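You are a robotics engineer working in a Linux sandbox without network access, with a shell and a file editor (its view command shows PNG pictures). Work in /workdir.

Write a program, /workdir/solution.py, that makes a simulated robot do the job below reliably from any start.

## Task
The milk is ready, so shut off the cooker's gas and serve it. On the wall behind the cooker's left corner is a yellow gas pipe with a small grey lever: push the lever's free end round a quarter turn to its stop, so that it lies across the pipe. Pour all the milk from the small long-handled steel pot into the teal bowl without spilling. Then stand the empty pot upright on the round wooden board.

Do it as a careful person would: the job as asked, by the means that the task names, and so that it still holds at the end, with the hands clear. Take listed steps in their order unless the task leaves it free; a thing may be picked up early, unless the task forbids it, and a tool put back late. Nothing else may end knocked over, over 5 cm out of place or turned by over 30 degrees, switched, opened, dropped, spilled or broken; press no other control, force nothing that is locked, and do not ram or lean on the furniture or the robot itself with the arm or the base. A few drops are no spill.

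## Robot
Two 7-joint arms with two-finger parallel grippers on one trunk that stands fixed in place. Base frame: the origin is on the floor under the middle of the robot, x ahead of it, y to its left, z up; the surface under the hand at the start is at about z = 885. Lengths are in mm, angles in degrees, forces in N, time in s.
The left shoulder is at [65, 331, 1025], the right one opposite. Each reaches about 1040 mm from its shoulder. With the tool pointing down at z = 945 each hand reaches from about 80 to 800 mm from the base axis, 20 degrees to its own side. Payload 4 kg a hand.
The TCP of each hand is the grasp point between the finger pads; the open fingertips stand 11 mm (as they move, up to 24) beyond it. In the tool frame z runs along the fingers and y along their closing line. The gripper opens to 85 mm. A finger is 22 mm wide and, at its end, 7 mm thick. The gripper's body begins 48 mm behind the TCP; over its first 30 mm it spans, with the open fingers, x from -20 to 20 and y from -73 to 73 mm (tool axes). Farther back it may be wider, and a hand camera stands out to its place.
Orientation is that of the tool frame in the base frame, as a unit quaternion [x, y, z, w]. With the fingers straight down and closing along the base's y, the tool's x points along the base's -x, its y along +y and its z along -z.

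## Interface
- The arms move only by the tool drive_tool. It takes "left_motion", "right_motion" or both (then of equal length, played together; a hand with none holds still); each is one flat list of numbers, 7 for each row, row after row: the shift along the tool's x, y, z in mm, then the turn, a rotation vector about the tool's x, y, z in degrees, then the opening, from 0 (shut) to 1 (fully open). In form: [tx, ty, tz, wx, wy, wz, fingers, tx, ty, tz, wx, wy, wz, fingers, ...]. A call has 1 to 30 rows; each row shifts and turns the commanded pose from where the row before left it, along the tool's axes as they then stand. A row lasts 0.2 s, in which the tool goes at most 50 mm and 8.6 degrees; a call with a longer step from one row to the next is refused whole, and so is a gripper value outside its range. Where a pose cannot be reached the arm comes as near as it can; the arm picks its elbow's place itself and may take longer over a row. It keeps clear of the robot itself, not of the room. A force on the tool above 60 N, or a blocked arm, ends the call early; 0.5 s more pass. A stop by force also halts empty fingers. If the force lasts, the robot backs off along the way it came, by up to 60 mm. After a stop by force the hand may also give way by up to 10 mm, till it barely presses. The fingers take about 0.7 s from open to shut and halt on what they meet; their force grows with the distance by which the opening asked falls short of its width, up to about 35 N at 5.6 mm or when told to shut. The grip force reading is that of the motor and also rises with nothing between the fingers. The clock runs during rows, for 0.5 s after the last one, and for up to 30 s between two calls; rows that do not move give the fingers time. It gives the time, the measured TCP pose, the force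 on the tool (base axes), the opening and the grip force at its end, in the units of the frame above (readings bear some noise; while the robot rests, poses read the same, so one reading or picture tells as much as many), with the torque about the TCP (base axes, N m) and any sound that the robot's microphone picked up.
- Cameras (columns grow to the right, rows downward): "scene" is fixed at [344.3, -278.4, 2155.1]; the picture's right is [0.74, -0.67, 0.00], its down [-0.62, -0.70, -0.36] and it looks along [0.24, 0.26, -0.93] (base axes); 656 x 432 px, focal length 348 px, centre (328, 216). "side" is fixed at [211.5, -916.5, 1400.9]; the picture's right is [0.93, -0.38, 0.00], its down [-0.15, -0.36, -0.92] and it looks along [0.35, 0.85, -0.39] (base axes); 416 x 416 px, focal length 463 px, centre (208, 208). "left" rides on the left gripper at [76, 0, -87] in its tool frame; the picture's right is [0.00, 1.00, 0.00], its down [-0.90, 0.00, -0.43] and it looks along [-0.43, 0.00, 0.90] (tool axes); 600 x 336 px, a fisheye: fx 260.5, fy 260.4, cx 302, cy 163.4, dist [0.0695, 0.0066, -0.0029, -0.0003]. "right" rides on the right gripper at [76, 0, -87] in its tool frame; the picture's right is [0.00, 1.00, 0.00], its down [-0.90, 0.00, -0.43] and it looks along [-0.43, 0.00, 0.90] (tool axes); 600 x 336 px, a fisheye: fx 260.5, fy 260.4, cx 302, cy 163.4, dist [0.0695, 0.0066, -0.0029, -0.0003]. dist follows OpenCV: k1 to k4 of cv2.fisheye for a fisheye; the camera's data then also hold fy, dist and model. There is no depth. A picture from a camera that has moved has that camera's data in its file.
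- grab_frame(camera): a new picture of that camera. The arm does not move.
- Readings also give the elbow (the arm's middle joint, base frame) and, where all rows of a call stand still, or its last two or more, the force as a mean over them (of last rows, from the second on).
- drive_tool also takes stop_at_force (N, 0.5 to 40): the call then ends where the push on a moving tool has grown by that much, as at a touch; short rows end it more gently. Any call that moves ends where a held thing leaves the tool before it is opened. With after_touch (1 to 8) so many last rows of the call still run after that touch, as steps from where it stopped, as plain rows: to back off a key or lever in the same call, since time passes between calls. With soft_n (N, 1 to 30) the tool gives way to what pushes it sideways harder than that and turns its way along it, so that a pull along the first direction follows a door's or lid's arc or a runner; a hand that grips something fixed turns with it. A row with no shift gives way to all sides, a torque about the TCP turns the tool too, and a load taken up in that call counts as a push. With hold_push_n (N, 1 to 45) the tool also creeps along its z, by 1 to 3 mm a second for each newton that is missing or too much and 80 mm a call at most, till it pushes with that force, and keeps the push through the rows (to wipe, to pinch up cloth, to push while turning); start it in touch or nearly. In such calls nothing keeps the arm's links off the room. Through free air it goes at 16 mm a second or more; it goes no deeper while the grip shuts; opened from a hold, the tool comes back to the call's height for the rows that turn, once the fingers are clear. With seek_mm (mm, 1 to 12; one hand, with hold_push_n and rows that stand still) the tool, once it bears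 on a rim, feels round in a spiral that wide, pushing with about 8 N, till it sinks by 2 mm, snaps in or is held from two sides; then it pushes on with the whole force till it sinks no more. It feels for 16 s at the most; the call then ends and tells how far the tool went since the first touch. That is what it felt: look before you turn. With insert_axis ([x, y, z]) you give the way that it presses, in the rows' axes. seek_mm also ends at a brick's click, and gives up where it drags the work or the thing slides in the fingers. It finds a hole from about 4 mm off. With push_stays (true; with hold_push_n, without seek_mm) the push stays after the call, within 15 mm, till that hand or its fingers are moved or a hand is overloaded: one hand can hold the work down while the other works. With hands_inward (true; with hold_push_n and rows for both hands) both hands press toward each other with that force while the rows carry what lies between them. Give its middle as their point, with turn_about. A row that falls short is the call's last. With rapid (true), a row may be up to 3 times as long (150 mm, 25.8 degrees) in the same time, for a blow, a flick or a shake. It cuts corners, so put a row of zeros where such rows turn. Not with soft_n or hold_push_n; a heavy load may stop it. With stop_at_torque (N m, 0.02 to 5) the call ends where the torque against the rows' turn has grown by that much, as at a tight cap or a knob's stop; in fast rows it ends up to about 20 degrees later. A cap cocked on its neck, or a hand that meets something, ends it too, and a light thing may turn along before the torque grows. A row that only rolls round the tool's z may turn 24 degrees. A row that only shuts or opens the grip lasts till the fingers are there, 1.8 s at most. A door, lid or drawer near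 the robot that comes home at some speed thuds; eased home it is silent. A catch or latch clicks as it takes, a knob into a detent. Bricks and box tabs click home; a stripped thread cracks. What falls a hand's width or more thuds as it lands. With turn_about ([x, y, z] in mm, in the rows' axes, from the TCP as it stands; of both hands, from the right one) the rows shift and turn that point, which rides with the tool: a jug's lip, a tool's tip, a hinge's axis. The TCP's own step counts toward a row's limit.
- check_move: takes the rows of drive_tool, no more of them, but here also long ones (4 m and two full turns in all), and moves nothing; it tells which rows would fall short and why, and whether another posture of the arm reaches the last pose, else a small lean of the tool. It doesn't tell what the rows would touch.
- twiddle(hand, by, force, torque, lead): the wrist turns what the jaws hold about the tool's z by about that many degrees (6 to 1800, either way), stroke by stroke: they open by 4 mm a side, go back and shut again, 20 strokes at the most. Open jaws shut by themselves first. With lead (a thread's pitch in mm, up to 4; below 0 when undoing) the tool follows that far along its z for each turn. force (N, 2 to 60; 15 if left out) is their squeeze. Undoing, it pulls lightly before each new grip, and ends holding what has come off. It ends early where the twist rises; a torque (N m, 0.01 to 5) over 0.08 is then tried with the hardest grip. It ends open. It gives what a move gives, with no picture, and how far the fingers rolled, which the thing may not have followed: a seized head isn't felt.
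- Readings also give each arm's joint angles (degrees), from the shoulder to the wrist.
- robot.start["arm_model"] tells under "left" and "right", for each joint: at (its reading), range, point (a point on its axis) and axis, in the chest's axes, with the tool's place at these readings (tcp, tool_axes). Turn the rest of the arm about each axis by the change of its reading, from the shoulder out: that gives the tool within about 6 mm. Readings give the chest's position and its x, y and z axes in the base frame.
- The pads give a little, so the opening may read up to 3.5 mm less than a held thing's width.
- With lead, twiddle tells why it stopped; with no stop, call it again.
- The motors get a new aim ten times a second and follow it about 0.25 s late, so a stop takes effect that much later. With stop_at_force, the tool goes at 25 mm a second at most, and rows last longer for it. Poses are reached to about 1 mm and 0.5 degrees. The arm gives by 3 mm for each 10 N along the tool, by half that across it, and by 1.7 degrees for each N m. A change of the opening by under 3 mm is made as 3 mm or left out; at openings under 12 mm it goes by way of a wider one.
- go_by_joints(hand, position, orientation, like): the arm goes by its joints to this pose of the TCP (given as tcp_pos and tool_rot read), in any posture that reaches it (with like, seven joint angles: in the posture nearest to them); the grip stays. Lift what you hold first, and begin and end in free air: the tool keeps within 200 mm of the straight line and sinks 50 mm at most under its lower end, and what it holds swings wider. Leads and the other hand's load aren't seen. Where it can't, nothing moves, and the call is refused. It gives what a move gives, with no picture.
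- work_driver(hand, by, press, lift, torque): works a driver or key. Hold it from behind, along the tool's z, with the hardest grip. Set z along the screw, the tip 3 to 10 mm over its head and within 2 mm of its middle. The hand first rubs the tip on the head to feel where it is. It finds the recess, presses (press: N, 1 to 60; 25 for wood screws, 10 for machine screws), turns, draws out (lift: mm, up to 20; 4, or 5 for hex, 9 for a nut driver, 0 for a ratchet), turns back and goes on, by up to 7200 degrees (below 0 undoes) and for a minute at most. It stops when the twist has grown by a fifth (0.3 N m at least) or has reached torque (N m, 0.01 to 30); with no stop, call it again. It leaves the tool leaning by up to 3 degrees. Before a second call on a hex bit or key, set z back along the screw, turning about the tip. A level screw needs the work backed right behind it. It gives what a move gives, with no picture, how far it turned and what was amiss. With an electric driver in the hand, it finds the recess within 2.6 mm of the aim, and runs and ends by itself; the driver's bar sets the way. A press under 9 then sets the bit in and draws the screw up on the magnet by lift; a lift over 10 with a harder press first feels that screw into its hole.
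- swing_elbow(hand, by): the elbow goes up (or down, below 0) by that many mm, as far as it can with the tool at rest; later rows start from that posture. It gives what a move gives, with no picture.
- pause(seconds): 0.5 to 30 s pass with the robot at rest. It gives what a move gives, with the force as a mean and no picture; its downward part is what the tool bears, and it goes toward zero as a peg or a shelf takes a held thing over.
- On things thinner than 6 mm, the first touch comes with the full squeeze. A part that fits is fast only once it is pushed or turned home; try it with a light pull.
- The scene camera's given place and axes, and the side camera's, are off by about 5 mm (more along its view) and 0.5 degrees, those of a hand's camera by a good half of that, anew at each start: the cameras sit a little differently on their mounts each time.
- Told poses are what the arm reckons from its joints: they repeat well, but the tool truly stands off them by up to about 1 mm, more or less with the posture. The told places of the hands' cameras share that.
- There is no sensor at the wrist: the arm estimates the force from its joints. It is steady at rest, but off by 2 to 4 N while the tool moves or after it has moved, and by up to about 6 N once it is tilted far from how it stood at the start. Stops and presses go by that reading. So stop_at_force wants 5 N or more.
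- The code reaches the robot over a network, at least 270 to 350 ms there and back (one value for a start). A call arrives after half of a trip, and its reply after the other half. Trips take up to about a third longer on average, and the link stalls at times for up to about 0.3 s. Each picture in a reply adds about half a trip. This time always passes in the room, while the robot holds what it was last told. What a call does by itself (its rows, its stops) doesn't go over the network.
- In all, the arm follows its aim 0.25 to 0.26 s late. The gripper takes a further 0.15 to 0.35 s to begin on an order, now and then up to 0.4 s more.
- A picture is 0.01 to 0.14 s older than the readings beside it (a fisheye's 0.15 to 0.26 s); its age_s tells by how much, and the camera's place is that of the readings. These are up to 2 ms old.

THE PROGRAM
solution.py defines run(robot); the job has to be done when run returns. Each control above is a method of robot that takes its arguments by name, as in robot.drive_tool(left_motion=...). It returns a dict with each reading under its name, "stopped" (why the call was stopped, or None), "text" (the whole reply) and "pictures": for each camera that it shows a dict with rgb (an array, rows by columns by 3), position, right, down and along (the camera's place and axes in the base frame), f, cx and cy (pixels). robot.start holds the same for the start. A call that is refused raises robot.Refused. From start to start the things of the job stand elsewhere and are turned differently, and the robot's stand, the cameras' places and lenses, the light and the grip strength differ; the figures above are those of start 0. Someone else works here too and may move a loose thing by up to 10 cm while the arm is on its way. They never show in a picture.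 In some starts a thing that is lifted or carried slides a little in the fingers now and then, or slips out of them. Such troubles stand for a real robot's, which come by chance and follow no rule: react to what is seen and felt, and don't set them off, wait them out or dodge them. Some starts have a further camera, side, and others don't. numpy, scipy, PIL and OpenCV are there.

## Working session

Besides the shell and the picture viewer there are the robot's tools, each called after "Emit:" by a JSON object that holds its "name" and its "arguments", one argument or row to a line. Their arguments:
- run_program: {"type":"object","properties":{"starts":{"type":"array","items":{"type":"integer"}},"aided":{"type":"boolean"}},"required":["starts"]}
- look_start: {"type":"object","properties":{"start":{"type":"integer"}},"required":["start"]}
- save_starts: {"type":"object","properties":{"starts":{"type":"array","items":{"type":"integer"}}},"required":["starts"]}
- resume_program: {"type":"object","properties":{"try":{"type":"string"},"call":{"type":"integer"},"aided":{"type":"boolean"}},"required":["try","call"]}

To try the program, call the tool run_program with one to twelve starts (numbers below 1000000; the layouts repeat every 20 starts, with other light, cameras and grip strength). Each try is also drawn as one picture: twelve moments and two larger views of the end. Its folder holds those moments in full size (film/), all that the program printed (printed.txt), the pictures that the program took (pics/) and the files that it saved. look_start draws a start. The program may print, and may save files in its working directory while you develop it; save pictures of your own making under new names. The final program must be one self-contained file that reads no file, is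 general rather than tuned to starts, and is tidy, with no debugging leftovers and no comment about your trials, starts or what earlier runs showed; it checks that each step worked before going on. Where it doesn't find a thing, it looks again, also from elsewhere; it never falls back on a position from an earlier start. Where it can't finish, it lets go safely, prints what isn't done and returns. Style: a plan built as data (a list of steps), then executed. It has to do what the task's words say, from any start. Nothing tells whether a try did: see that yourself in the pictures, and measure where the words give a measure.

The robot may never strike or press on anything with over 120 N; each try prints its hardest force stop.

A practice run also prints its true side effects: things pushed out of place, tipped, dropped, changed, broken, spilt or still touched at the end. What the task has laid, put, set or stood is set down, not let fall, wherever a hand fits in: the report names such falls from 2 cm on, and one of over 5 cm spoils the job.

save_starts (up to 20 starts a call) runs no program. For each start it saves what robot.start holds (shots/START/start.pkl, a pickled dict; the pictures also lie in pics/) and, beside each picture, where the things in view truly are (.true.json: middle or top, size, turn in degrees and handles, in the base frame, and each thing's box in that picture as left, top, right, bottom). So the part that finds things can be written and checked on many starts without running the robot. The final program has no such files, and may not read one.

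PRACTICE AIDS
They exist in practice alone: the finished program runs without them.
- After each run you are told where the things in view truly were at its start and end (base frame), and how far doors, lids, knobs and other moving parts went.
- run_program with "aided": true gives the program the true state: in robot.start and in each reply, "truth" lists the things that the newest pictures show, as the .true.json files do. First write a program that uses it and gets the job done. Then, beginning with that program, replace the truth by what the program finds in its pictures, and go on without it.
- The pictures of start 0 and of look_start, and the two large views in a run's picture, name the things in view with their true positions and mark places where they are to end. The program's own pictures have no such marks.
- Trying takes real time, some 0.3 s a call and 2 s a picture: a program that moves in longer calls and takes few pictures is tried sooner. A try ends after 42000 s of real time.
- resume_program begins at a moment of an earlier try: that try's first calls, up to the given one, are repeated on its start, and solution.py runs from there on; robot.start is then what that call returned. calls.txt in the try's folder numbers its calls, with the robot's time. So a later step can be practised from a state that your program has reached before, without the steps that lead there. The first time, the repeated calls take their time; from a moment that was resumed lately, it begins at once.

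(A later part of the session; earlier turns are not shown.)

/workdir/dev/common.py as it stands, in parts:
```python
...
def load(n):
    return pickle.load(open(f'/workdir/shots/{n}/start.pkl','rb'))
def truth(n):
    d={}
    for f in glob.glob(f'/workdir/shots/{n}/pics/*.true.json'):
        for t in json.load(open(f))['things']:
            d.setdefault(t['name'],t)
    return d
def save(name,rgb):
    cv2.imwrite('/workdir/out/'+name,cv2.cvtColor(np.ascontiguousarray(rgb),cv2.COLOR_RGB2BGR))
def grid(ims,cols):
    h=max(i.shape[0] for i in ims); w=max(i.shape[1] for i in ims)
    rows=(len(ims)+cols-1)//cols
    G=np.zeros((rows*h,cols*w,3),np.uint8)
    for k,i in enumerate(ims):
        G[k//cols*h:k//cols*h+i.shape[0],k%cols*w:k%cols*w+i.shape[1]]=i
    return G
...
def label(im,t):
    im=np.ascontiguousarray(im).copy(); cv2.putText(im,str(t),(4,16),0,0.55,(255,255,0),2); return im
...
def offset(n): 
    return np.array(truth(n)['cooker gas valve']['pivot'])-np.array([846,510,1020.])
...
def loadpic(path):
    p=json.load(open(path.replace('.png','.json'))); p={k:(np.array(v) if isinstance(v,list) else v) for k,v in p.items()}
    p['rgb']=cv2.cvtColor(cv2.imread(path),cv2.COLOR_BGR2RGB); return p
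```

```bash
cd /workdir/dev; cat p1_geometry.py; cat p2_arms.py
```

```text
"""Shut the cooker's gas valve, pour the milk into the teal bowl and stand the pot on the board.

The left hand pushes the lever; the right hand carries the pot by a handle. Lengths are in mm, angles in
degrees, and poses are 4 x 4 matrices in the robot's base frame unless a name says otherwise.
"""
from collections import namedtuple

import cv2
import numpy as np
from scipy import ndimage
from scipy.optimize import least_squares, minimize
from scipy.spatial.transform import Rotation

X, Y, Z = np.eye(3)


class Trouble(Exception):
    """A step did not work."""


# ---------------------------------------------------------------- geometry

def shift(x=0.0, y=0.0, z=0.0):
    pose = np.eye(4)
    pose[:3, 3] = x, y, z
    return pose


def turn(axis, degrees):
    pose = np.eye(4)
    pose[:3, :3] = Rotation.from_rotvec(np.multiply(axis, degrees), degrees=True).as_matrix()
    return pose


def place(pose, points):
    return np.asarray(points, float) @ np.swapaxes(pose[..., :3, :3], -1, -2) + (
        pose[..., None, :3, 3] if np.ndim(points) > 1 else pose[..., :3, 3])


def heading_of(pose):
    return np.degrees(np.arctan2(pose[1, 0], pose[0, 0]))


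def pointing(heading, dip):
    """Tool whose fingers point along a heading and dip below level, with the camera on top."""
    return turn(Z, heading) @ turn(Y, dip + 90) @ turn(Z, 180)


def twist_between(a, b):
    return Rotation.from_matrix(np.swapaxes(a[..., :3, :3], -1, -2) @ b[..., :3, :3]).as_rotvec(degrees=True)


def blend(a, b, share):
    """The pose a share of the way from a to b; either may be a stack of poses."""
    pose = a + (b - a) * share
    pose[..., :3, :3] = a[..., :3, :3] @ Rotation.from_rotvec(twist_between(a, b) * share, degrees=True).as_matrix()
    return pose


def steps_between(a, b, step, swing):
    length = np.linalg.norm(b[..., :3, 3] - a[..., :3, 3], axis=-1).max()
    angle = np.linalg.norm(twist_between(a, b), axis=-1).max()
    return max(1, int(np.ceil(max(length / step, angle / swing))))


def ring(radius, z, count):
    angles = np.linspace(0, 2 * np.pi, count, endpoint=False)
    return np.column_stack([radius * np.cos(angles), radius * np.sin(angles), np.full(count, z)])


def distances(a, b):
    square = (a * a).sum(-1)[..., None] + (b * b).sum(-1)[..., None, :] - 2 * a @ np.swapaxes(b, -1, -2)
    return np.sqrt(np.maximum(square, 0))


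class Box:
    def __init__(self, low, high, frame=np.eye(4)):
        self.half = np.subtract(high, low) / 2
        self.inverse = np.linalg.inv(frame @ shift(*(low + self.half)))

    def distance(self, points):
        excess = np.abs(place(self.inverse, points)) - self.half
        return np.linalg.norm(np.maximum(excess, 0), axis=-1) + np.minimum(excess.max(-1), 0)


class Post:
    """An upright cylinder that reaches from below up to its top."""

    def __init__(self, centre, radius, top):
        self.centre, self.radius, self.top = np.array(centre[:2]), radius, top

    def distance(self, points):
        out = np.linalg.norm(points[..., :2] - self.centre, axis=-1) - self.radius
        over = points[..., 2] - self.top
        return np.hypot(np.maximum(out, 0), np.maximum(over, 0)) + np.minimum(np.maximum(out, over), 0)


# ---------------------------------------------------------------- shapes of the things

COUNTER_Z, HOB_Z, GRATE_Z = 890.0, 900.0, 915.0
BOWL_RADIUS, BOWL_TOP = 72.5, COUNTER_Z + 63
BOARD_RADIUS, BOARD_TOP = 80.0, COUNTER_Z + 16

# The pot's frame lies in the middle of its foot, with x along the handles.
POT_RADIUS, POT_HEIGHT = 52.0, 65.0
HANDLE_Z, HANDLE_WIDTH, HANDLE_END = 54.0, 55.0, 86.0
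POT_HULL = np.vstack([ring(POT_RADIUS, 0, 12), ring(POT_RADIUS, POT_HEIGHT, 12),
                      [[x * HANDLE_END, y * HANDLE_WIDTH / 2, HANDLE_Z] for x in (-1, 1) for y in (-1, 1)]])

# The valve's frame lies on its pivot, with x into the wall; the lever shuts from up (0) toward -y (90).
LEVER_X, LEVER_WIDTH, LEVER_LENGTH = -24.0, 14.0, 65.0

# The kitchen's frame lies on the floor under the middle of the cooker's grates, with x toward the wall.
VALVE_IN_KITCHEN = shift(279, 408, 1020)
DOOR_IN_KITCHEN = shift(271, 539, 0) @ turn(Z, 6)


def furniture(kitchen):
    fixed = [((293, -1600, 0), (700, 520, 2600)),        # wall
             ((-292, -1600, 0), (293, 400, COUNTER_Z)),  # counter
             ((-345, -282, 0), (293, 278, GRATE_Z)),     # cooker with its knobs and rail
             ((243, -282, 0), (293, 278, 945)),          # its back ledge
             ((-135, 30, 900), (-85, 210, 1093)),        # kettle's spout and handle
             ((-140, -1300, 1000), (293, -760, 2600)),   # boiler
             ((-2000, 1100, 0), (700, 2000, 2600)),      # chairs and the other door leaf
             ((-2000, -2000, 2250), (700, 2000, 2600))]  # ceiling
    door = [((-697, -22, 0), (0, 22, 2100)), ((-680, -85, 900), (-505, 85, 960)), ((-665, -70, 960), (-635, 70, 1110))]
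    kettle = Post(place(kitchen, np.array([-110, 141, 0])), 82, 1025)
    return [Box(*box, kitchen) for box in fixed] + [Box(*box, kitchen @ DOOR_IN_KITCHEN) for box in door] + [kettle]


# ---------------------------------------------------------------- arm model and path planning

TRUNK = [Box((-95, -470, 600), (160, 470, 742)), Box((-100, -42, 740), (-15, 42, 1500)),
         Box((-95, -125, 1400), (105, 125, 1620))]
SHOULDERS = [Post((60, 330), 55, 1075), Post((60, -330), 55, 1075)]

# Balls that cover the arm: (share of the link, radius), and for the hand (x, y, z, radius) in the tool's frame.
UPPER_ARM = np.array([[0.3, 55], [0.45, 52], [0.6, 52], [0.73, 55], [0.86, 62], [1.0, 72]])
FOREARM = np.array([[0.2, 60], [0.4, 50], [0.6, 48], [0.8, 54], [1.0, 60]])
HAND = np.array([[0, 0, -250, 50], [0, 0, -200, 48], [0, 0, -155, 48], [0, 0, -110, 46], [58, -25, -165, 28],
                 [58, 25, -165, 28], [76, 0, -92, 30], [-50, 0, -105, 28], [0, -45, -68, 30], [0, 45, -68, 30],
                 [0, -40, -30, 20], [0, 40, -30, 20], [0, 0, -5, 14]], float)
JOINT_WEIGHT = np.array([1, 1.3, 0.9, 1, 0.6, 0.6, 0.35])
JOINT_SPARE = np.array([42, 35, 42, 20, 42, 25, 42])


class Arm:
    """Kinematics of one arm, for stacks of postures."""

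    def __init__(self, start, side):
        model = start["arm_model"][side]
        chest, chest_axes = np.array(start["chest position"]), np.array(start["chest axes"])
        self.rest = np.array(model["at"])
        self.low, self.high = np.array(model["range"]).T
        self.points = chest + np.array(model["point"]) @ chest_axes
        self.axes = np.array(model["axis"]) @ chest_axes
        self.axes /= np.linalg.norm(self.axes, axis=1, keepdims=True)
        self.tool = shift(*(chest + np.array(model["tcp"]) @ chest_axes))
        self.tool[:3, :3] = Rotation.from_matrix((np.array(model["tool_axes"]) @ chest_axes).T).as_matrix()

    def chain(self, q):
        """Points and axes of the joints, and the tool's pose."""
        q = np.atleast_2d(q)
        moved, points, axes = np.tile(np.eye(4), (len(q), 1, 1)), [], []
        for angle, point, axis in zip(np.radians(q - self.rest).T[..., None, None], self.points, self.axes):
            points.append(place(moved, point))
            axes.append(moved[:, :3, :3] @ axis)
            cross = np.cross(np.eye(3), axis)
            moved[:, :3, :3] = moved[:, :3, :3] @ (np.eye(3) + np.sin(angle) * cross + (1 - np.cos(angle)) * (cross @ cross))
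            moved[:, :3, 3] = points[-1] - moved[:, :3, :3] @ point
        return np.stack(points, 1), np.stack(axes, 1), moved @ self.tool

    def solve(self, pose, q, rounds):
        """Least-motion inverse kinematics from the postures q, and which of them arrived."""
        for _ in range(rounds):
            points, axes, tool = self.chain(q)
            spin = Rotation.from_matrix(pose[..., :3, :3] @ tool[:, :3, :3].transpose(0, 2, 1)).as_rotvec()
            miss = np.hstack([pose[..., :3, 3] - tool[:, :3, 3], 200 * spin])
            jacobian = np.concatenate([np.cross(axes, tool[:, None, :3, 3] - points), 200 * axes], 2)
            step = (jacobian @ np.linalg.solve(jacobian.transpose(0, 2, 1) @ jacobian + 100 * np.eye(6), miss[..., None]))[..., 0]
            step *= np.minimum(1, 0.4 / (np.abs(step).max(1, keepdims=True) + 1e-9))
            q = np.clip(q + np.degrees(step), self.low + 4, self.high - 4)
        return q, np.linalg.norm(miss, axis=1) < 1.5

    def balls(self, q, hand=HAND):
        points, _, tool = self.chain(q)
        shoulder, elbow, wrist = points[:, 1:2], points[:, 3:4], points[:, 5:6]
        centres = [shoulder + (elbow - shoulder) * UPPER_ARM[:, :1], elbow + (wrist - elbow) * FOREARM[:, :1],
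                   place(tool, hand[:, :3])]
        return np.concatenate(centres, 1), np.r_[UPPER_ARM[:, 1], FOREARM[:, 1], hand[:, 3]]


def joint_line(a, b, step=2.0):
    return np.linspace(a, b, int(np.abs(b - a).max() / step) + 2)


class Planner:
    """Keeps one arm, and what it carries, clear of the room and of the rest of the robot."""

    def __init__(self, arm, obstacles, other_arm, load=()):
        self.arm, self.obstacles, self.other_arm = arm, obstacles + TRUNK, other_arm
        self.hand = np.vstack([HAND] + [[*point, 0] for point in load])
        self.random = np.random.default_rng(0)

    def gaps(self, q):
        """Free room round each ball of each posture."""
        centres, radii = self.arm.balls(q, self.hand)
        upper, hand = len(UPPER_ARM) - 1, len(UPPER_ARM) + len(FOREARM) + 1
        gap = np.min([thing.distance(centres) for thing in self.obstacles], 0)
        gap = np.minimum(gap, (distances(centres, self.other_arm[0]) - self.other_arm[1]).min(-1))
        for shoulder in SHOULDERS:
            gap[:, upper:] = np.minimum(gap[:, upper:], shoulder.distance(centres[:, upper:]))
        gap[:, hand:] = np.minimum(gap[:, hand:], (distances(centres[:, hand:], centres[:, :upper]) - radii[:upper]).min(-1))
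        return gap - radii

    def clearance(self, q):
        return self.gaps(q).min(1)

    def postures(self, pose, count=200):
        """Distinct postures that reach a pose."""
        q, arrived = self.arm.solve(pose, self.random.uniform(self.arm.low, self.arm.high, (count, 7)) * 0.8, 50)
        q = q[arrived & (self.clearance(q) > 0)]
        return q[np.unique(np.round(q[:, :3] / 12), axis=0, return_index=True)[1]]

    def rehearse(self, q, ways):
        """Follow each way (a list of poses) from its posture as drive_tool would: its cost and last posture."""
        ways, last = np.asarray(ways), self.arm.chain(q)[2]
        arrived, tightest, spare, motion = True, np.inf, np.inf, 0
        for pose in np.swapaxes(ways, 0, 1):
            count = steps_between(last, pose, 30, 7)
            for k in range(1, count + 1):
                before = q
                q, there = self.arm.solve(blend(last, pose, k / count), q, 4)
                arrived = arrived & there
                tightest = np.minimum(tightest, self.gaps(q))
                spare = np.minimum(spare, np.minimum(q - self.arm.low, self.arm.high - q))
                motion = motion + np.abs(q - before).max(1)
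            last = pose
        arm_and_hand = len(UPPER_ARM) + len(FOREARM) + len(HAND)
        comfort = np.where(np.arange(tightest.shape[1]) < arm_and_hand, 75, 30)
        cost = (np.maximum(comfort - tightest, 0) ** 2).sum(1) / 10 + (np.maximum(JOINT_SPARE - spare, 0) ** 2).sum(1) / 3
        safe = arrived & (tightest[:, :arm_and_hand].min(1) > 3) & (tightest.min(1) > -8)
        return np.where(safe, cost + motion, np.inf), q

    def crowding(self, q, comfort):
        probes = np.atleast_2d(q)[:, None] + np.vstack([np.zeros(7), 0.2 * np.eye(7)])
        crowd = (np.maximum(comfort - self.gaps(probes.reshape(-1, 7)), 0) ** 3).sum(1).reshape(-1, 8) / 400
        return crowd[:, 0].sum(), (crowd[:, 1:] - crowd[:, :1]) / 0.2

    def escape(self, q, wanted=45.0):
        """A nearby posture that has backed straight away from whatever is close."""
        for _ in range(40):
            if self.clearance(q)[0] >= wanted:
                break
            slope = self.crowding(q, wanted + 10)[1][0] / JOINT_WEIGHT ** 2
            q = np.clip(q - 0.5 * slope / np.abs(slope).max(), self.arm.low + 1, self.arm.high - 1)
        return q

    def search(self, a, b, margin):
        """A free path of postures from a to b, by two random trees that grow toward each other."""
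        def free_part(p, q):
            line = joint_line(p, q)
            return line[:np.argmin(np.r_[self.clearance(line) >= margin, False])]

        def grow(tree, goal, reach):
            branch = min(tree, key=lambda path: np.sum(((path[-1] - goal) * JOINT_WEIGHT) ** 2))
            part = free_part(branch[-1], branch[-1] + (goal - branch[-1]) * min(1, reach / (np.abs(goal - branch[-1]).max() + 1e-9)))
            if len(part) > 1:
                tree.append(branch + [part[-1]])
            return tree[-1][-1]

        trees = [[a]], [[b]]
        for k in range(3000):
            new = grow(trees[k % 2], self.random.uniform(self.arm.low + 15, self.arm.high - 15), 40)
            if np.allclose(grow(trees[1 - k % 2], new, 400), new):
                break
        else:
            raise Trouble("there is no free way for the arm")
        path = trees[0][-1] + trees[1][-1][-2::-1]
        for _ in range(80):
            path = np.vstack([joint_line(p, q, 6)[:-1] for p, q in zip(path, path[1:])] + [b])
            i, j = np.sort(self.random.choice(len(path), 2, replace=False))
            part = free_part(path[i], path[j])
            if len(part) and np.allclose(part[-1], path[j]):
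                path = np.vstack([path[:i + 1], path[j:]])
        return path

    def relax(self, path, count=36):
        """Pull a path taut while pushing it away from obstacles."""
        run = np.r_[0, np.cumsum(np.linalg.norm(np.diff(path, axis=0) * JOINT_WEIGHT, axis=1))]
        even = np.column_stack([np.interp(np.linspace(0, run[-1], count), run, joint) for joint in path.T])

        def cost(inner):
            crowd, slope = self.crowding(inner.reshape(-1, 7), 75)
            step = np.diff(np.vstack([path[0], inner.reshape(-1, 7), path[-1]]), axis=0) * JOINT_WEIGHT
            return crowd + 2 * (step ** 2).sum(), (slope + 4 * (step[:-1] - step[1:]) * JOINT_WEIGHT).ravel()

        bounds = list(zip(self.arm.low + 4, self.arm.high - 4)) * (count - 2)
        inner = minimize(cost, even[1:-1].ravel(), jac=True, method="L-BFGS-B", bounds=bounds, options={"maxiter": 80}).x
        return np.vstack([path[0], inner.reshape(-1, 7), path[-1]])

    def corners(self, path):
        """The few postures of a path that keep its clearance and that go_by_joints can join."""
        gap, found, i = self.clearance(path), [], 0
        while i < len(path) - 1:
            for j in range(len(path) - 1, i, -1):
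                line = joint_line(path[i], path[j])
                tcp = self.arm.chain(line)[2][:, :3, 3]
                bulge = np.linalg.norm(tcp - np.linspace(tcp[0], tcp[-1], len(tcp)), axis=1).max()
                sink = min(tcp[0, 2], tcp[-1, 2]) - tcp[:, 2].min()
                if bulge < 120 and sink < 30 and self.clearance(line).min() > min(gap[i:j + 1].min(), 55) - 5:
                    break
            found.append(path[j])
            i = j
        return found

    def route(self, a, b):
        """Postures that lead from a to b."""
        def worst(path):
            return min(self.clearance(joint_line(p, q)).min() for p, q in zip(path, path[1:]))

        if worst([a, b]) >= min(50, self.clearance(np.array([a, b])).min() - 1):
            return self.corners(joint_line(a, b, 6))
        ends = np.array([self.escape(a), self.escape(b)])
        rough = self.search(*ends, min(28, self.clearance(ends).min() - 2))
        path = [a, ends[0], *self.corners(max(self.relax(rough), rough, key=worst)), b]
        return [q for p, q in zip(path, path[1:]) if np.abs(q - p).max() > 0.1]
```

```bash
cd /workdir/dev; cat p4_body.py; cat devlog.py; cat e2.py; cat t_pour.py; cat common.py
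```

```text
# ---------------------------------------------------------------- the robot

class Body:
    """Moves the robot and keeps its latest readings."""

    def __init__(self, robot):
        self.robot, self.readings = robot, robot.start
        self.arms = {side: Arm(robot.start, side) for side in ("left", "right")}
        self.opening = {"left": 1.0, "right": 1.0}

    def read(self, side, name):
        return np.array(self.readings[f"{side}_{name}"])

    def joints(self, side):
        return self.read(side, "joint angles")

    def tool(self, side):
        pose = shift(*self.read(side, "tcp_pos"))
        pose[:3, :3] = Rotation.from_quat(self.read(side, "tool_rot")).as_matrix()
        return pose

    def planner(self, side, obstacles, load=()):
        other = "left" if side == "right" else "right"
        centres, radii = self.arms[other].balls(self.joints(other))
        return Planner(self.arms[side], obstacles, (centres[0], radii), load)

    def travel(self, side, posture, obstacles):
        """Take the empty hand to a posture by a planned way through the joints."""
        for corner in self.planner(side, obstacles).route(self.joints(side), posture):
            pose = self.arms[side].chain(corner)[2][0]
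            self.readings = self.robot.go_by_joints(
                hand=side, position=pose[:3, 3].tolist(), like=corner.tolist(),
                orientation=Rotation.from_matrix(pose[:3, :3]).as_quat().tolist())
            LOG(self, side, 'leg', corner)  #DEV
            if self.readings["stopped"]:
                raise Trouble(f"the {side} arm was stopped on its way")

    def drive(self, side, poses, **options):
        """Pass through the poses, one a row; tells why the call was stopped, if it was."""
        last, rows = self.tool(side), []
        for pose in poses:
            rows.append([*(np.linalg.inv(last) @ pose)[:3, 3], *twist_between(last, pose), self.opening[side]])
            last = pose
        for first in range(0, len(rows), 30):
            self.readings = self.robot.drive_tool(**{f"{side}_motion": np.ravel(rows[first:first + 30]).tolist()}, **options)
            LOG(self, side, f'drive{len(rows)}', poses[min(first + 29, len(rows) - 1)])  #DEV
            if self.readings["stopped"]:
                break
        return self.readings["stopped"]

    def glide(self, side, goal, step=20.0, swing=4.0):
        """Go straight to a pose, starting and ending gently."""
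        start = self.tool(side)
        count = steps_between(start, goal, step, swing) + 1
        calls = -(-count // 30)
        shares = (1 - np.cos(np.linspace(0, np.pi, -(-count // calls) + 1)[1:])) / 2
        for call in range(calls):
            if self.drive(side, [blend(start, goal, (call + share) / calls) for share in shares]):
                raise Trouble(f"the {side} arm was stopped: {self.readings['stopped']}")

    def feel(self, side, goal, force, step=2.0):
        """Creep toward a pose; true if a touch ended the move."""
        start = self.tool(side)
        count = steps_between(start, goal, step, 1.0)
        return bool(self.drive(side, [blend(start, goal, k / count) for k in range(1, count + 1)], stop_at_force=force))

    def grip(self, side, opening, rows=2):
        self.opening[side] = opening
        self.drive(side, [self.tool(side)] * rows)

    def look(self, camera):
        return View(self.robot.grab_frame(camera=camera)["pictures"][camera])


def LOG(body, side, what, target=None):
    np.set_printoptions(suppress=True, linewidth=200, precision=1)
    r = body.readings
    extra = [l for l in r['text'].split('\n') if l and not l.startswith(('time_s', 'left_', 'right_', 'chest ')) and 'joints allow' not in l]
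    d = ''
    if target is not None:
        d = f"dq{np.abs(body.joints(side) - target).max():.0f}" if target.ndim == 1 else f"dp{(body.tool(side) - target)[:3, 3].round(1)}"
    print(f"  {r['time_s']:.0f} {side[0]} {what} p{body.read(side,'tcp_pos').round()} q{body.joints(side).round().astype(int)} {d} F{body.read(side,'contact_force')} T{body.read(side,'torque').round(2).tolist()} w{r[side+'_grip_width']} g{r[side+'_grasp_force']}", *extra)


View = lambda p: p

def lever_tip(valve, angle, hand, radius=50.0, off=0.0):
    a = np.radians(angle)
    along, ahead = np.array([0, -np.sin(a), np.cos(a)]), np.array([0, -np.cos(a), -np.sin(a)])
    support = LEVER_WIDTH / 2 + 7 * abs(np.cos(a)) + 11 * abs(np.sin(a))
    return valve @ shift(*(LEVER_X * X + radius * along - (support + off) * ahead)) @ hand @ shift(z=-8)

def pour_pose(bowl, heading, side, tilt):
    lean = turn(Z, side * 68)
    pose = turn(Z, heading) @ lean @ turn(Y, tilt) @ shift(-POT_RADIUS, 0, -POT_HEIGHT) @ lean.T
    low = place(pose, POT_HULL)[:, 2].min()
    back = place(turn(Z, heading) @ lean, np.array([-20.0, 0, 0]))
    return shift(bowl[0] + back[0], bowl[1] + back[1], BOWL_TOP + 14 - low) @ pose

def run(robot):
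    T = {t['name']: t for t in robot.start['truth']}
    valve = shift(*T['cooker gas valve']['pivot']); kitchen = valve @ np.linalg.inv(VALVE_IN_KITCHEN)
    body = Body(robot); room = furniture(kitchen)
    pot = shift(*T['small pot']['centre'][:2], GRATE_Z) @ turn(Z, T['small pot']['yaw'])
    bowl, board = T['bowl']['centre'], T['round serving board']['centre']
    P = body.planner('left', room + [Post(pot[:3, 3], 90, 985)])
    best = []
    for h, d in [(16, 22), (22, 28)]:
        hand = pointing(h, d)
        way = [valve @ shift(-110, -25, 35) @ hand, valve @ shift(-85, 5, 35) @ hand, lever_tip(valve, 0, hand, off=8) @ shift(z=-35), lever_tip(valve, 0, hand, off=8)]
        way += [lever_tip(valve, a, hand) for a in (30, 60, 90)] + [lever_tip(valve, 90, hand, off=15), valve @ shift(-110, -25, 35) @ hand]
        q = P.postures(way[0]); cost, _ = P.rehearse(q, [way])
        cost = cost + 0.5 * np.linalg.norm((q - body.joints('left')) * JOINT_WEIGHT, axis=1)
        print(h, d, len(q), cost.min().round(), q[cost.argmin()].round()); best.append((cost.min(), q[cost.argmin()], hand, way))
    cost, q, hand, way = min(best, key=lambda b: b[0])
    body.travel('left', q, room); body.look('left')
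    body.glide('left', way[1]); body.look('left')
    body.grip('left', 0)
    body.glide('left', way[2]); body.feel('left', way[3], 8, 4)
    for a0 in (0, 25, 50):
        body.drive('left', [lever_tip(valve, a, hand) for a in range(a0 + 5, a0 + 26, 5)])
    print([t['now'] for t in robot.grab_frame(camera='left')['truth'] if 'valve' in t['name']])
    body.feel('left', lever_tip(valve, 90, hand, off=-10), 12, 1.5)
    print('stop at', (body.tool('left') - lever_tip(valve, 90, hand))[:3, 3], [t['now'] for t in robot.grab_frame(camera='left')['truth'] if 'valve' in t['name']])
    body.glide('left', way[-2]); body.glide('left', way[-1]); body.grip('left', 1); body.look('left')

    room = room + [Post(bowl, 75, BOWL_TOP), Post(board, 80, BOARD_TOP)]
    best = []
    for dip in (35, 50):
        grasp = shift(-70, 0, HANDLE_Z) @ pointing(0, dip)
        P = body.planner('right', room)
        first = pot @ grasp @ shift(z=-80)
        q = P.postures(first); c0, q1 = P.rehearse(q, [[pot @ grasp, shift(z=70) @ pot @ grasp]])
        c0 = c0 + 0.3 * np.linalg.norm((q - body.joints('right')) * JOINT_WEIGHT, axis=1)
        k = np.argsort(c0)[:10]; q, q1, c0 = q[k], q1[k], c0[k]
        P = body.planner('right', room, place(np.linalg.inv(grasp), POT_HULL))
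        opts = [(h, s) for h in range(-150, 61, 15) for s in (1, -1)]
        ways = np.array([[pour_pose(bowl, h, s, t) @ grasp for t in (0, 30, 60, 90, 115, 60, 0)] for h, s in opts])
        c1, q2 = P.rehearse(np.repeat(q1, len(opts), 0), np.tile(ways, (len(q1), 1, 1, 1)))
        c = c1 + np.repeat(c0, len(opts)); k = c.argmin()
        print(dip, c[k].round(), c0[k // len(opts)].round(), q[k // len(opts)].round(), opts[k % len(opts)], np.isfinite(c).sum())
        best.append((c[k], grasp, q[k // len(opts)], opts[k % len(opts)]))
    _, grasp, q, (h, s) = min(best, key=lambda b: b[0])
    body.travel('right', q, room + [Post(pot[:3, 3], 60, 985)]); body.look('right')
    body.glide('right', pot @ grasp, 12); body.look('right')
    body.grip('right', 0, 4); body.look('right')
    def tell():
        t = [t for t in robot.grab_frame(camera='right')['truth'] if t['name'] == 'small pot']
        robot.grab_frame(camera='side')
        if t: print('POT', t[0]['centre'], t[0]['yaw'], t[0]['tilt'], 'expect', place(body.tool('right') @ np.linalg.inv(grasp), np.array([0, 0, 32.5])).round(1), {k: v for k, v in t[0].items() if k not in ('centre', 'size', 'box', 'name')})
    body.glide('right', shift(z=70) @ pot @ grasp, 10); tell()
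    body.glide('right', pour_pose(bowl, h, s, 0) @ grasp); tell()
    for a, b in [(0, 30), (30, 60), (60, 90), (90, 115)]:
        body.drive('right', [pour_pose(bowl, h, s, t) @ grasp for t in np.linspace(a, b, 21)[1:]]); tell()
    robot.pause(seconds=2)
    body.drive('right', [pour_pose(bowl, h, s, t) @ grasp for t in np.linspace(115, 0, 30)[1:]]); tell()
    P = body.planner('right', room, place(np.linalg.inv(grasp), POT_HULL))
    hs = np.arange(-120, 31, 15)
    ways = np.array([[shift(*board[:2], z) @ turn(Z, a) @ grasp for z in (975, BOARD_TOP)] for a in hs])
    c, _ = P.rehearse(np.tile(body.joints('right'), (len(hs), 1)), ways); print(c.round())
    way = ways[c.argmin()]
    body.glide('right', way[0]); tell()
    body.glide('right', shift(z=15) @ way[1], 10)
    body.feel('right', shift(z=-10) @ way[1], 6, 1.5); tell()
    body.grip('right', 1, 4)
    body.glide('right', body.tool('right') @ shift(z=-80)); tell()
    body.look('scene')
from common import load,truth
import sys,pickle
exec(open('p1_geometry.py').read()+open('p2_arms.py').read()+open('p4_body.py').read())
np.set_printoptions(precision=0,suppress=True,linewidth=190)
class R: pass
def grasp_of(side,skew,dip): return turn(Z,skew)@shift(-6,-side*50,65)@pointing(0,dip)
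def pour_pose(bowl, toward, spout, tilt):
    pose = turn(Y, tilt) @ shift(-POT_RADIUS, 0, -POT_HEIGHT) @ turn(Z,-spout)
    low = place(pose, POT_HULL)[:, 2].min()
    return shift(bowl[0], bowl[1], BOWL_TOP + 14 - low) @ turn(Z,toward) @ shift(-20) @ pose
for n in map(int,sys.argv[1:]):
    R.start=load(n); T=truth(n); body=Body(R)
    valve = shift(*T['cooker gas valve']['pivot']); kitchen = valve @ np.linalg.inv(VALVE_IN_KITCHEN); room=furniture(kitchen)
    pot = shift(*T['small pot']['centre'][:2], GRATE_Z); bowl, board = T['bowl']['centre'], T['round serving board']['centre']
    room+=[Post(bowl,75,BOWL_TOP),Post(board,80,BOARD_TOP),Box((max(board[0]+100-kitchen[0,3],50),-700,890),(293,-455,1125),kitchen),Post(place(kitchen,np.array([70,-735,0])),110,1010)]
    print(n,bowl,board)
    for side in (1,-1):
      for dip in (40,55):
        for beta in (15,45):
            skew=-side*(90-beta)+side*max(90-beta,65)
            g=grasp_of(side,skew,dip); spout=skew+side*(90-beta)
            P=body.planner('right',room,place(np.linalg.inv(g),POT_HULL)); P.other_arm=(P.other_arm[0]+(0,2000,0),P.other_arm[1])
            Q=[];W=[];H=[]
            for toward in range(-180,180,30):
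                way=[pour_pose(bowl,toward,spout,t)@g for t in (0,30,60,85,110)]
                q=P.postures(way[0],60); Q+=list(q); W+=[way]*len(q); H+=[toward]*len(q)
            c,_=P.rehearse(np.array(Q),W); H=np.array(H)
            print('  ',side,dip,beta,' '.join(f'{h}:{c[H==h].min():.0f}' for h in sorted(set(H)) if np.isfinite(c[H==h].min())),'|',Q[c.argmin()])
import pickle, json, glob, numpy as np, cv2
def load(n):
    return pickle.load(open(f'/workdir/shots/{n}/start.pkl','rb'))
def truth(n):
    d={}
    for f in glob.glob(f'/workdir/shots/{n}/pics/*.true.json'):
        for t in json.load(open(f))['things']:
            d.setdefault(t['name'],t)
    return d
def save(name,rgb):
    cv2.imwrite('/workdir/out/'+name,cv2.cvtColor(np.ascontiguousarray(rgb),cv2.COLOR_RGB2BGR))
def grid(ims,cols):
    h=max(i.shape[0] for i in ims); w=max(i.shape[1] for i in ims)
    rows=(len(ims)+cols-1)//cols
    G=np.zeros((rows*h,cols*w,3),np.uint8)
    for k,i in enumerate(ims):
        G[k//cols*h:k//cols*h+i.shape[0],k%cols*w:k%cols*w+i.shape[1]]=i
    return G
def up(im,s): return cv2.resize(im,None,fx=s,fy=s,interpolation=cv2.INTER_CUBIC)
def label(im,t):
    im=np.ascontiguousarray(im).copy(); cv2.putText(im,str(t),(4,16),0,0.55,(255,255,0),2); return im
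def cam_axes(p): return np.array([p['right'],p['down'],p['along']],float)
def project(p,P):
    P=np.atleast_2d(np.asarray(P,float)); c=(P-np.asarray(p['position']))@cam_axes(p).T
    if p.get('model')=='fisheye':
        r=np.hypot(c[:,0],c[:,1]); th=np.arctan2(r,c[:,2]); k=p['dist']; t2=th*th
        d=th*(1+t2*(k[0]+t2*(k[1]+t2*(k[2]+t2*k[3])))); s=d/np.maximum(r,1e-9)
        uv=np.c_[p['cx']+p['f']*c[:,0]*s,p['cy']+p['fy']*c[:,1]*s]; uv[th>1.45]=np.nan; return uv
    z=np.where(c[:,2]>1,c[:,2],np.nan)
    return np.c_[p['cx']+p['f']*c[:,0]/z,p['cy']+p['f']*c[:,1]/z]
def rays(p,uv):
    uv=np.atleast_2d(np.asarray(uv,float)); x=(uv[:,0]-p['cx'])/p['f']; y=(uv[:,1]-p['cy'])/p.get('fy',p['f'])
    if p.get('model')=='fisheye':
        d=np.hypot(x,y); th=d.copy(); k=p['dist']
        for _ in range(12):
            t2=th*th; th=d/(1+t2*(k[0]+t2*(k[1]+t2*(k[2]+t2*k[3]))))
        s=np.sin(th)/np.maximum(d,1e-9); c=np.c_[x*s,y*s,np.cos(th)]
    else: c=np.c_[x,y,np.ones(len(x))]
    r=c@cam_axes(p); return r/np.linalg.norm(r,axis=1,keepdims=True)
def hit(p,uv,val,ax=2):
    r=rays(p,uv); o=np.asarray(p['position']); return o+r*((val-o[ax])/r[:,ax])[:,None]
def tri(obs):
    A=np.zeros((3,3));b=np.zeros(3)
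    for o,r in obs:
        M=np.eye(3)-np.outer(r,r);A+=M;b+=M@o
    X=np.linalg.solve(A,b)
    return X,[round(float(np.linalg.norm(np.cross(X-o,r))),1) for o,r in obs]
def offset(n): 
    return np.array(truth(n)['cooker gas valve']['pivot'])-np.array([846,510,1020.])
def ortho(p,x0,x1,y0,y1,z,res=1.0):
    xs=np.arange(x1,x0,-res); ys=np.arange(y1,y0,-res)
    X,Y=np.meshgrid(xs,ys,indexing='ij')
    uv=np.nan_to_num(project(p,np.c_[X.ravel(),Y.ravel(),np.full(X.size,z)]),nan=-9).reshape(*X.shape,2).astype(np.float32)
    return cv2.remap(p['rgb'],uv[...,0],uv[...,1],cv2.INTER_CUBIC)
def loadpic(path):
    p=json.load(open(path.replace('.png','.json'))); p={k:(np.array(v) if isinstance(v,list) else v) for k,v in p.items()}
    p['rgb']=cv2.cvtColor(cv2.imread(path),cv2.COLOR_BGR2RGB); return p
```

View /workdir/start0/pics/000_scene.png

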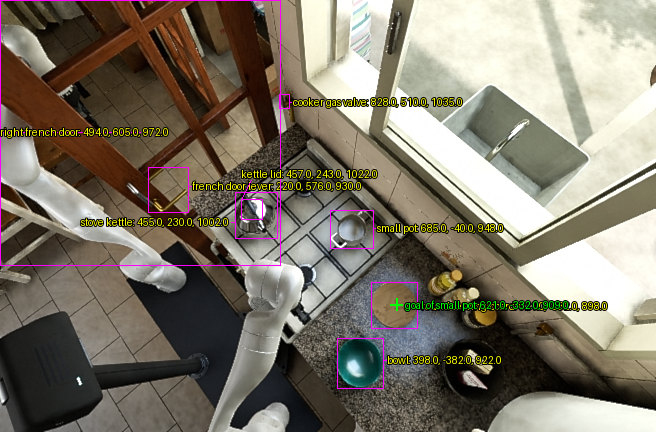

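View /workdir/start0/pics/000_side.png

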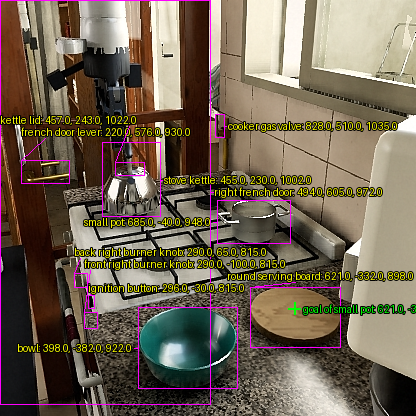

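```bash
cd /workdir/dev; python -c "
from common import *
for n in range(20):
    T=truth(n); o=offset(n); s=load(n)
    f=lambda k:np.round(T[k]['centre'][:2]).astype(int).tolist() if k in T else None
    print(n,o[:2],'pot',f('small pot'),'bowl',f('bowl'),'board',f('round serving board'),'R',np.round(s['right_tcp_pos']),list(s['pictures']))
print(json.dumps(truth(0),indent=0)[:200]); print(list(truth(0)))
print(truth(0)['small pot']); print(truth(0)['bowl']); print(truth(0)['round serving board'])
"
```

```text
0 [0. 0.] pot [685, -40] bowl [398, -382] board [621, -332] R [ 354. -131. 1203.] ['scene', 'right', 'left', 'side']
1 [  0. -50.] pot [685, -90] bowl [369, -368] board [560, -360] R [ 350. -139. 1242.] ['scene', 'right', 'left', 'side']
2 [ 50. -50.] pot [735, -90] bowl [476, -501] board [701, -376] R [ 353. -133. 1233.] ['scene', 'right', 'left', 'side']
3 [ 50. -50.] pot [735, -90] bowl [377, -330] board [558, -427] R [ 347. -147. 1203.] ['scene', 'right', 'left', 'side']
4 [-50. -50.] pot [635, -90] bowl [382, -482] board [615, -319] R [ 350. -139. 1202.] ['scene', 'right', 'left', 'side']
5 [ 50. -50.] pot [735, -90] bowl [378, -330] board [565, -415] R [ 344. -152. 1203.] ['scene', 'right', 'left', 'side']
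6 [ 50. -50.] pot [735, -90] bowl [421, -433] board [616, -492] R [ 343. -156. 1203.] ['scene', 'right', 'left', 'side']
7 [-50.   0.] pot [635, -40] bowl [341, -376] board [608, -387] R [ 370.  -72. 1203.] ['scene', 'right', 'left', 'side']
8 [ 100. -100.] pot [785, -140] bowl [446, -435] board [625, -431] R [ 347. -145. 1238.] ['scene', 'right', 'left', 'side']
9 [ 100. -100.] pot [785, -140] bowl [523, -492] board [717, -444] R [ 336. -170. 1203.] ['scene', 'right', 'left', 'side']
10 [  0. -50.] pot [685, -90] bowl [364, -383] board [699, -314] R [ 361. -105. 1203.] ['scene', 'right', 'left', 'side']
11 [  0. -50.] pot [685, -90] bowl [461, -375] board [671, -322] R [ 354. -128. 1203.] ['scene', 'right', 'left', 'side']
12 [  0. -50.] pot [685, -90] bowl [336, -338] board [529, -371] R [ 359. -114. 1203.] ['scene', 'right', 'left', 'side']
13 [-50. -50.] pot [635, -90] bowl [274, -330] board [462, -394] R [ 359. -115. 1202.] ['scene', 'right', 'left', 'side']
14 [0. 0.] pot [685, -40] bowl [350, -300] board [579, -385] R [ 370.  -66. 1203.] ['scene', 'right', 'left', 'side']
15 [ 50. -50.] pot [735, -90] bowl [409, -391] board [622, -305] R [ 358. -113. 1204.] ['scene', 'right', 'left', 'side']
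16 [ 150. -250.] pot [835, -290] bowl [513, -583] board [807, -560] R [ 314. -206. 1203.] ['scene', 'right', 'left', 'side']
17 [50. 50.] pot [735, 10] bowl [461, -414] board [696, -214] R [ 374.  -49. 1203.] ['scene', 'right', 'left', 'side']
18 [-50. -50.] pot [635, -90] bowl [314, -421] board [626, -321] R [ 366.  -89. 1203.] ['scene', 'right', 'left', 'side']
19 [-50. -50.] pot [635, -90] bowl [310, -406] board [496, -360] R [ 363.  -97. 1203.] ['scene', 'right', 'left', 'side']
{
"cooker gas valve": {
"name": "cooker gas valve",
"centre": [
828.0,
510.0,
1035.0
],
"handles": [
[
822.0,
510.0,
1065.0
]
],
"moves": "turns",
"axis": [
-1.0,
0.0,
0.0
],
"pivot": [
846.0,
510.0,

['cooker gas valve', 'small pot', 'bowl', 'round serving board', 'french door lever', 'right french door', 'front right burner knob', 'ignition button', 'kettle lid', 'back right burner knob', 'stove kettle']
{'name': 'small pot', 'centre': [685.0, -40.0, 948.0], 'size': [177.0, 104.0, 65.0], 'yaw': 0.0, 'tilt': 0, 'foot_top_z': [915.0, 980.0], 'box': [217, 200, 290, 243]}
{'name': 'bowl', 'centre': [398.0, -382.0, 922.0], 'size': [148.0, 141.0, 63.0], 'yaw': 47.0, 'tilt': 0, 'foot_top_z': [890.0, 953.0], 'box': [138, 307, 237, 388]}
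{'name': 'round serving board', 'centre': [621.0, -332.0, 898.0], 'size': [160.0, 160.0, 16.0], 'yaw': -20.0, 'tilt': 0, 'foot_top_z': [890.0, 906.0], 'box': [250, 287, 340, 347]}
```

```bash
cd /workdir; ls runs/007_start4/pics/*.png runs/006_start2/pics/*.png runs/005_start0/pics/*.png | tr '\n' ' '; cat dev/e3.py; cd dev; python -c "
from common import *
fs=sorted(glob.glob('/workdir/runs/007_start4/pics/*right.png'))[:12]
save('a.png',grid([label(loadpic(f)['rgb'],f[-13:]) for f in fs],3))"
```

```text
runs/005_start0/pics/000_left.png runs/005_start0/pics/000_right.png runs/005_start0/pics/000_scene.png runs/005_start0/pics/000_side.png runs/005_start0/pics/013_left.png runs/005_start0/pics/016_left.png runs/005_start0/pics/025_left.png runs/005_start0/pics/028_left.png runs/005_start0/pics/033_left.png runs/005_start0/pics/037_right.png runs/005_start0/pics/040_right.png runs/005_start0/pics/042_right.png runs/005_start0/pics/045_right.png runs/005_start0/pics/046_side.png runs/005_start0/pics/050_right.png runs/005_start0/pics/051_side.png runs/005_start0/pics/054_right.png runs/005_start0/pics/055_side.png runs/005_start0/pics/058_right.png runs/005_start0/pics/059_side.png runs/005_start0/pics/062_right.png runs/005_start0/pics/063_side.png runs/005_start0/pics/066_right.png runs/005_start0/pics/067_side.png runs/005_start0/pics/071_right.png runs/005_start0/pics/072_side.png runs/005_start0/pics/074_right.png runs/005_start0/pics/075_side.png runs/006_start2/pics/000_left.png runs/006_start2/pics/000_right.png runs/006_start2/pics/000_scene.png runs/006_start2/pics/000_side.png runs/007_start4/pics/000_left.png runs/007_start4/pics/000_right.png runs/007_start4/pics/000_scene.png runs/007_start4/pics/000_side.png runs/007_start4/pics/011_right.png runs/007_start4/pics/013_right.png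 runs/007_start4/pics/016_right.png runs/007_start4/pics/021_right.png runs/007_start4/pics/027_right.png runs/007_start4/pics/029_right.png runs/007_start4/pics/032_right.png runs/007_start4/pics/037_right.png runs/007_start4/pics/043_right.png runs/007_start4/pics/046_right.png runs/007_start4/pics/048_right.png runs/007_start4/pics/053_right.png runs/007_start4/pics/060_right.png runs/007_start4/pics/062_right.png runs/007_start4/pics/064_right.png runs/007_start4/pics/069_right.png runs/007_start4/pics/076_right.png runs/007_start4/pics/078_right.png runs/007_start4/pics/080_right.png runs/007_start4/pics/086_right.png runs/007_start4/pics/092_right.png runs/007_start4/pics/094_right.png runs/007_start4/pics/097_right.png runs/007_start4/pics/101_right.png runs/007_start4/pics/107_right.png runs/007_start4/pics/110_right.png runs/007_start4/pics/112_right.png runs/007_start4/pics/117_right.png View = lambda p: p
LOG = lambda *a: None
def run(robot):
    T = {t['name']: t for t in robot.start['truth']}
    valve = shift(*T['cooker gas valve']['pivot']); kitchen = valve @ np.linalg.inv(VALVE_IN_KITCHEN)
    body = Body(robot); room = furniture(kitchen)
    def tell(w):
        t = [t for t in robot.grab_frame(camera='right')['truth'] if t['name'] == 'small pot'][0]
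        r = body.readings
        print(w, t['centre'], t['yaw'], t['tilt'], 'w', r['right_grip_width'], r['right_grasp_force'], r['right_contact_force'], r['stopped'])
        return shift(*t['centre'][:2], GRATE_Z) @ turn(Z, t['yaw'])
    pot = shift(*T['small pot']['centre'][:2], GRATE_Z)
    grasps = [('h75/50', shift(-76, 0, HANDLE_Z) @ pointing(0, 50), 1), ('h82/50', shift(-82, 0, HANDLE_Z) @ pointing(0, 50), 1), ('h78/35', shift(-79, 0, HANDLE_Z) @ pointing(0, 35), 1),
              ('h72/85', shift(-73, 0, HANDLE_Z + 2) @ pointing(0, 85), 1), ('h60/85', shift(-60, 0, HANDLE_Z - 4) @ pointing(0, 85), 1),
              ('rim90', shift(0, -50, 64) @ pointing(0, 85), 0.4), ('rim55', shift(-5, -50, 62) @ pointing(0, 55), 0.4)]
    P = body.planner('right', room)
    first = pot @ grasps[0][1] @ shift(z=-70)
    q = P.postures(first); c, _ = P.rehearse(q, [[pot @ g[1] @ shift(z=-70) for g in grasps]])
    body.travel('right', q[c.argmin()], room + [Post(pot[:3, 3], 60, 985)])
    for name, g, op in grasps:
        body.opening['right'] = op
        body.glide('right', pot @ g @ shift(z=-70), 30, 5); body.glide('right', pot @ g @ shift(z=-20), 20)
        if body.feel('right', pot @ g, 8, 4): print('touch', (np.linalg.inv(pot @ g) @ body.tool('right'))[:3, 3])
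        body.grip('right', 0, 4); w = body.read('right', 'grip_width'); base = body.tool('right'); tell(name + ' shut')
        body.glide('right', shift(z=14) @ base, 6); tell('   up')
        body.grip('right', max(w - 1.0, 0) / 85, 5); tell('   weak')
        body.glide('right', shift(z=1) @ base, 6)
        body.grip('right', op, 4); body.glide('right', body.tool('right') @ shift(z=-70), 25); pot = tell('   free')
```

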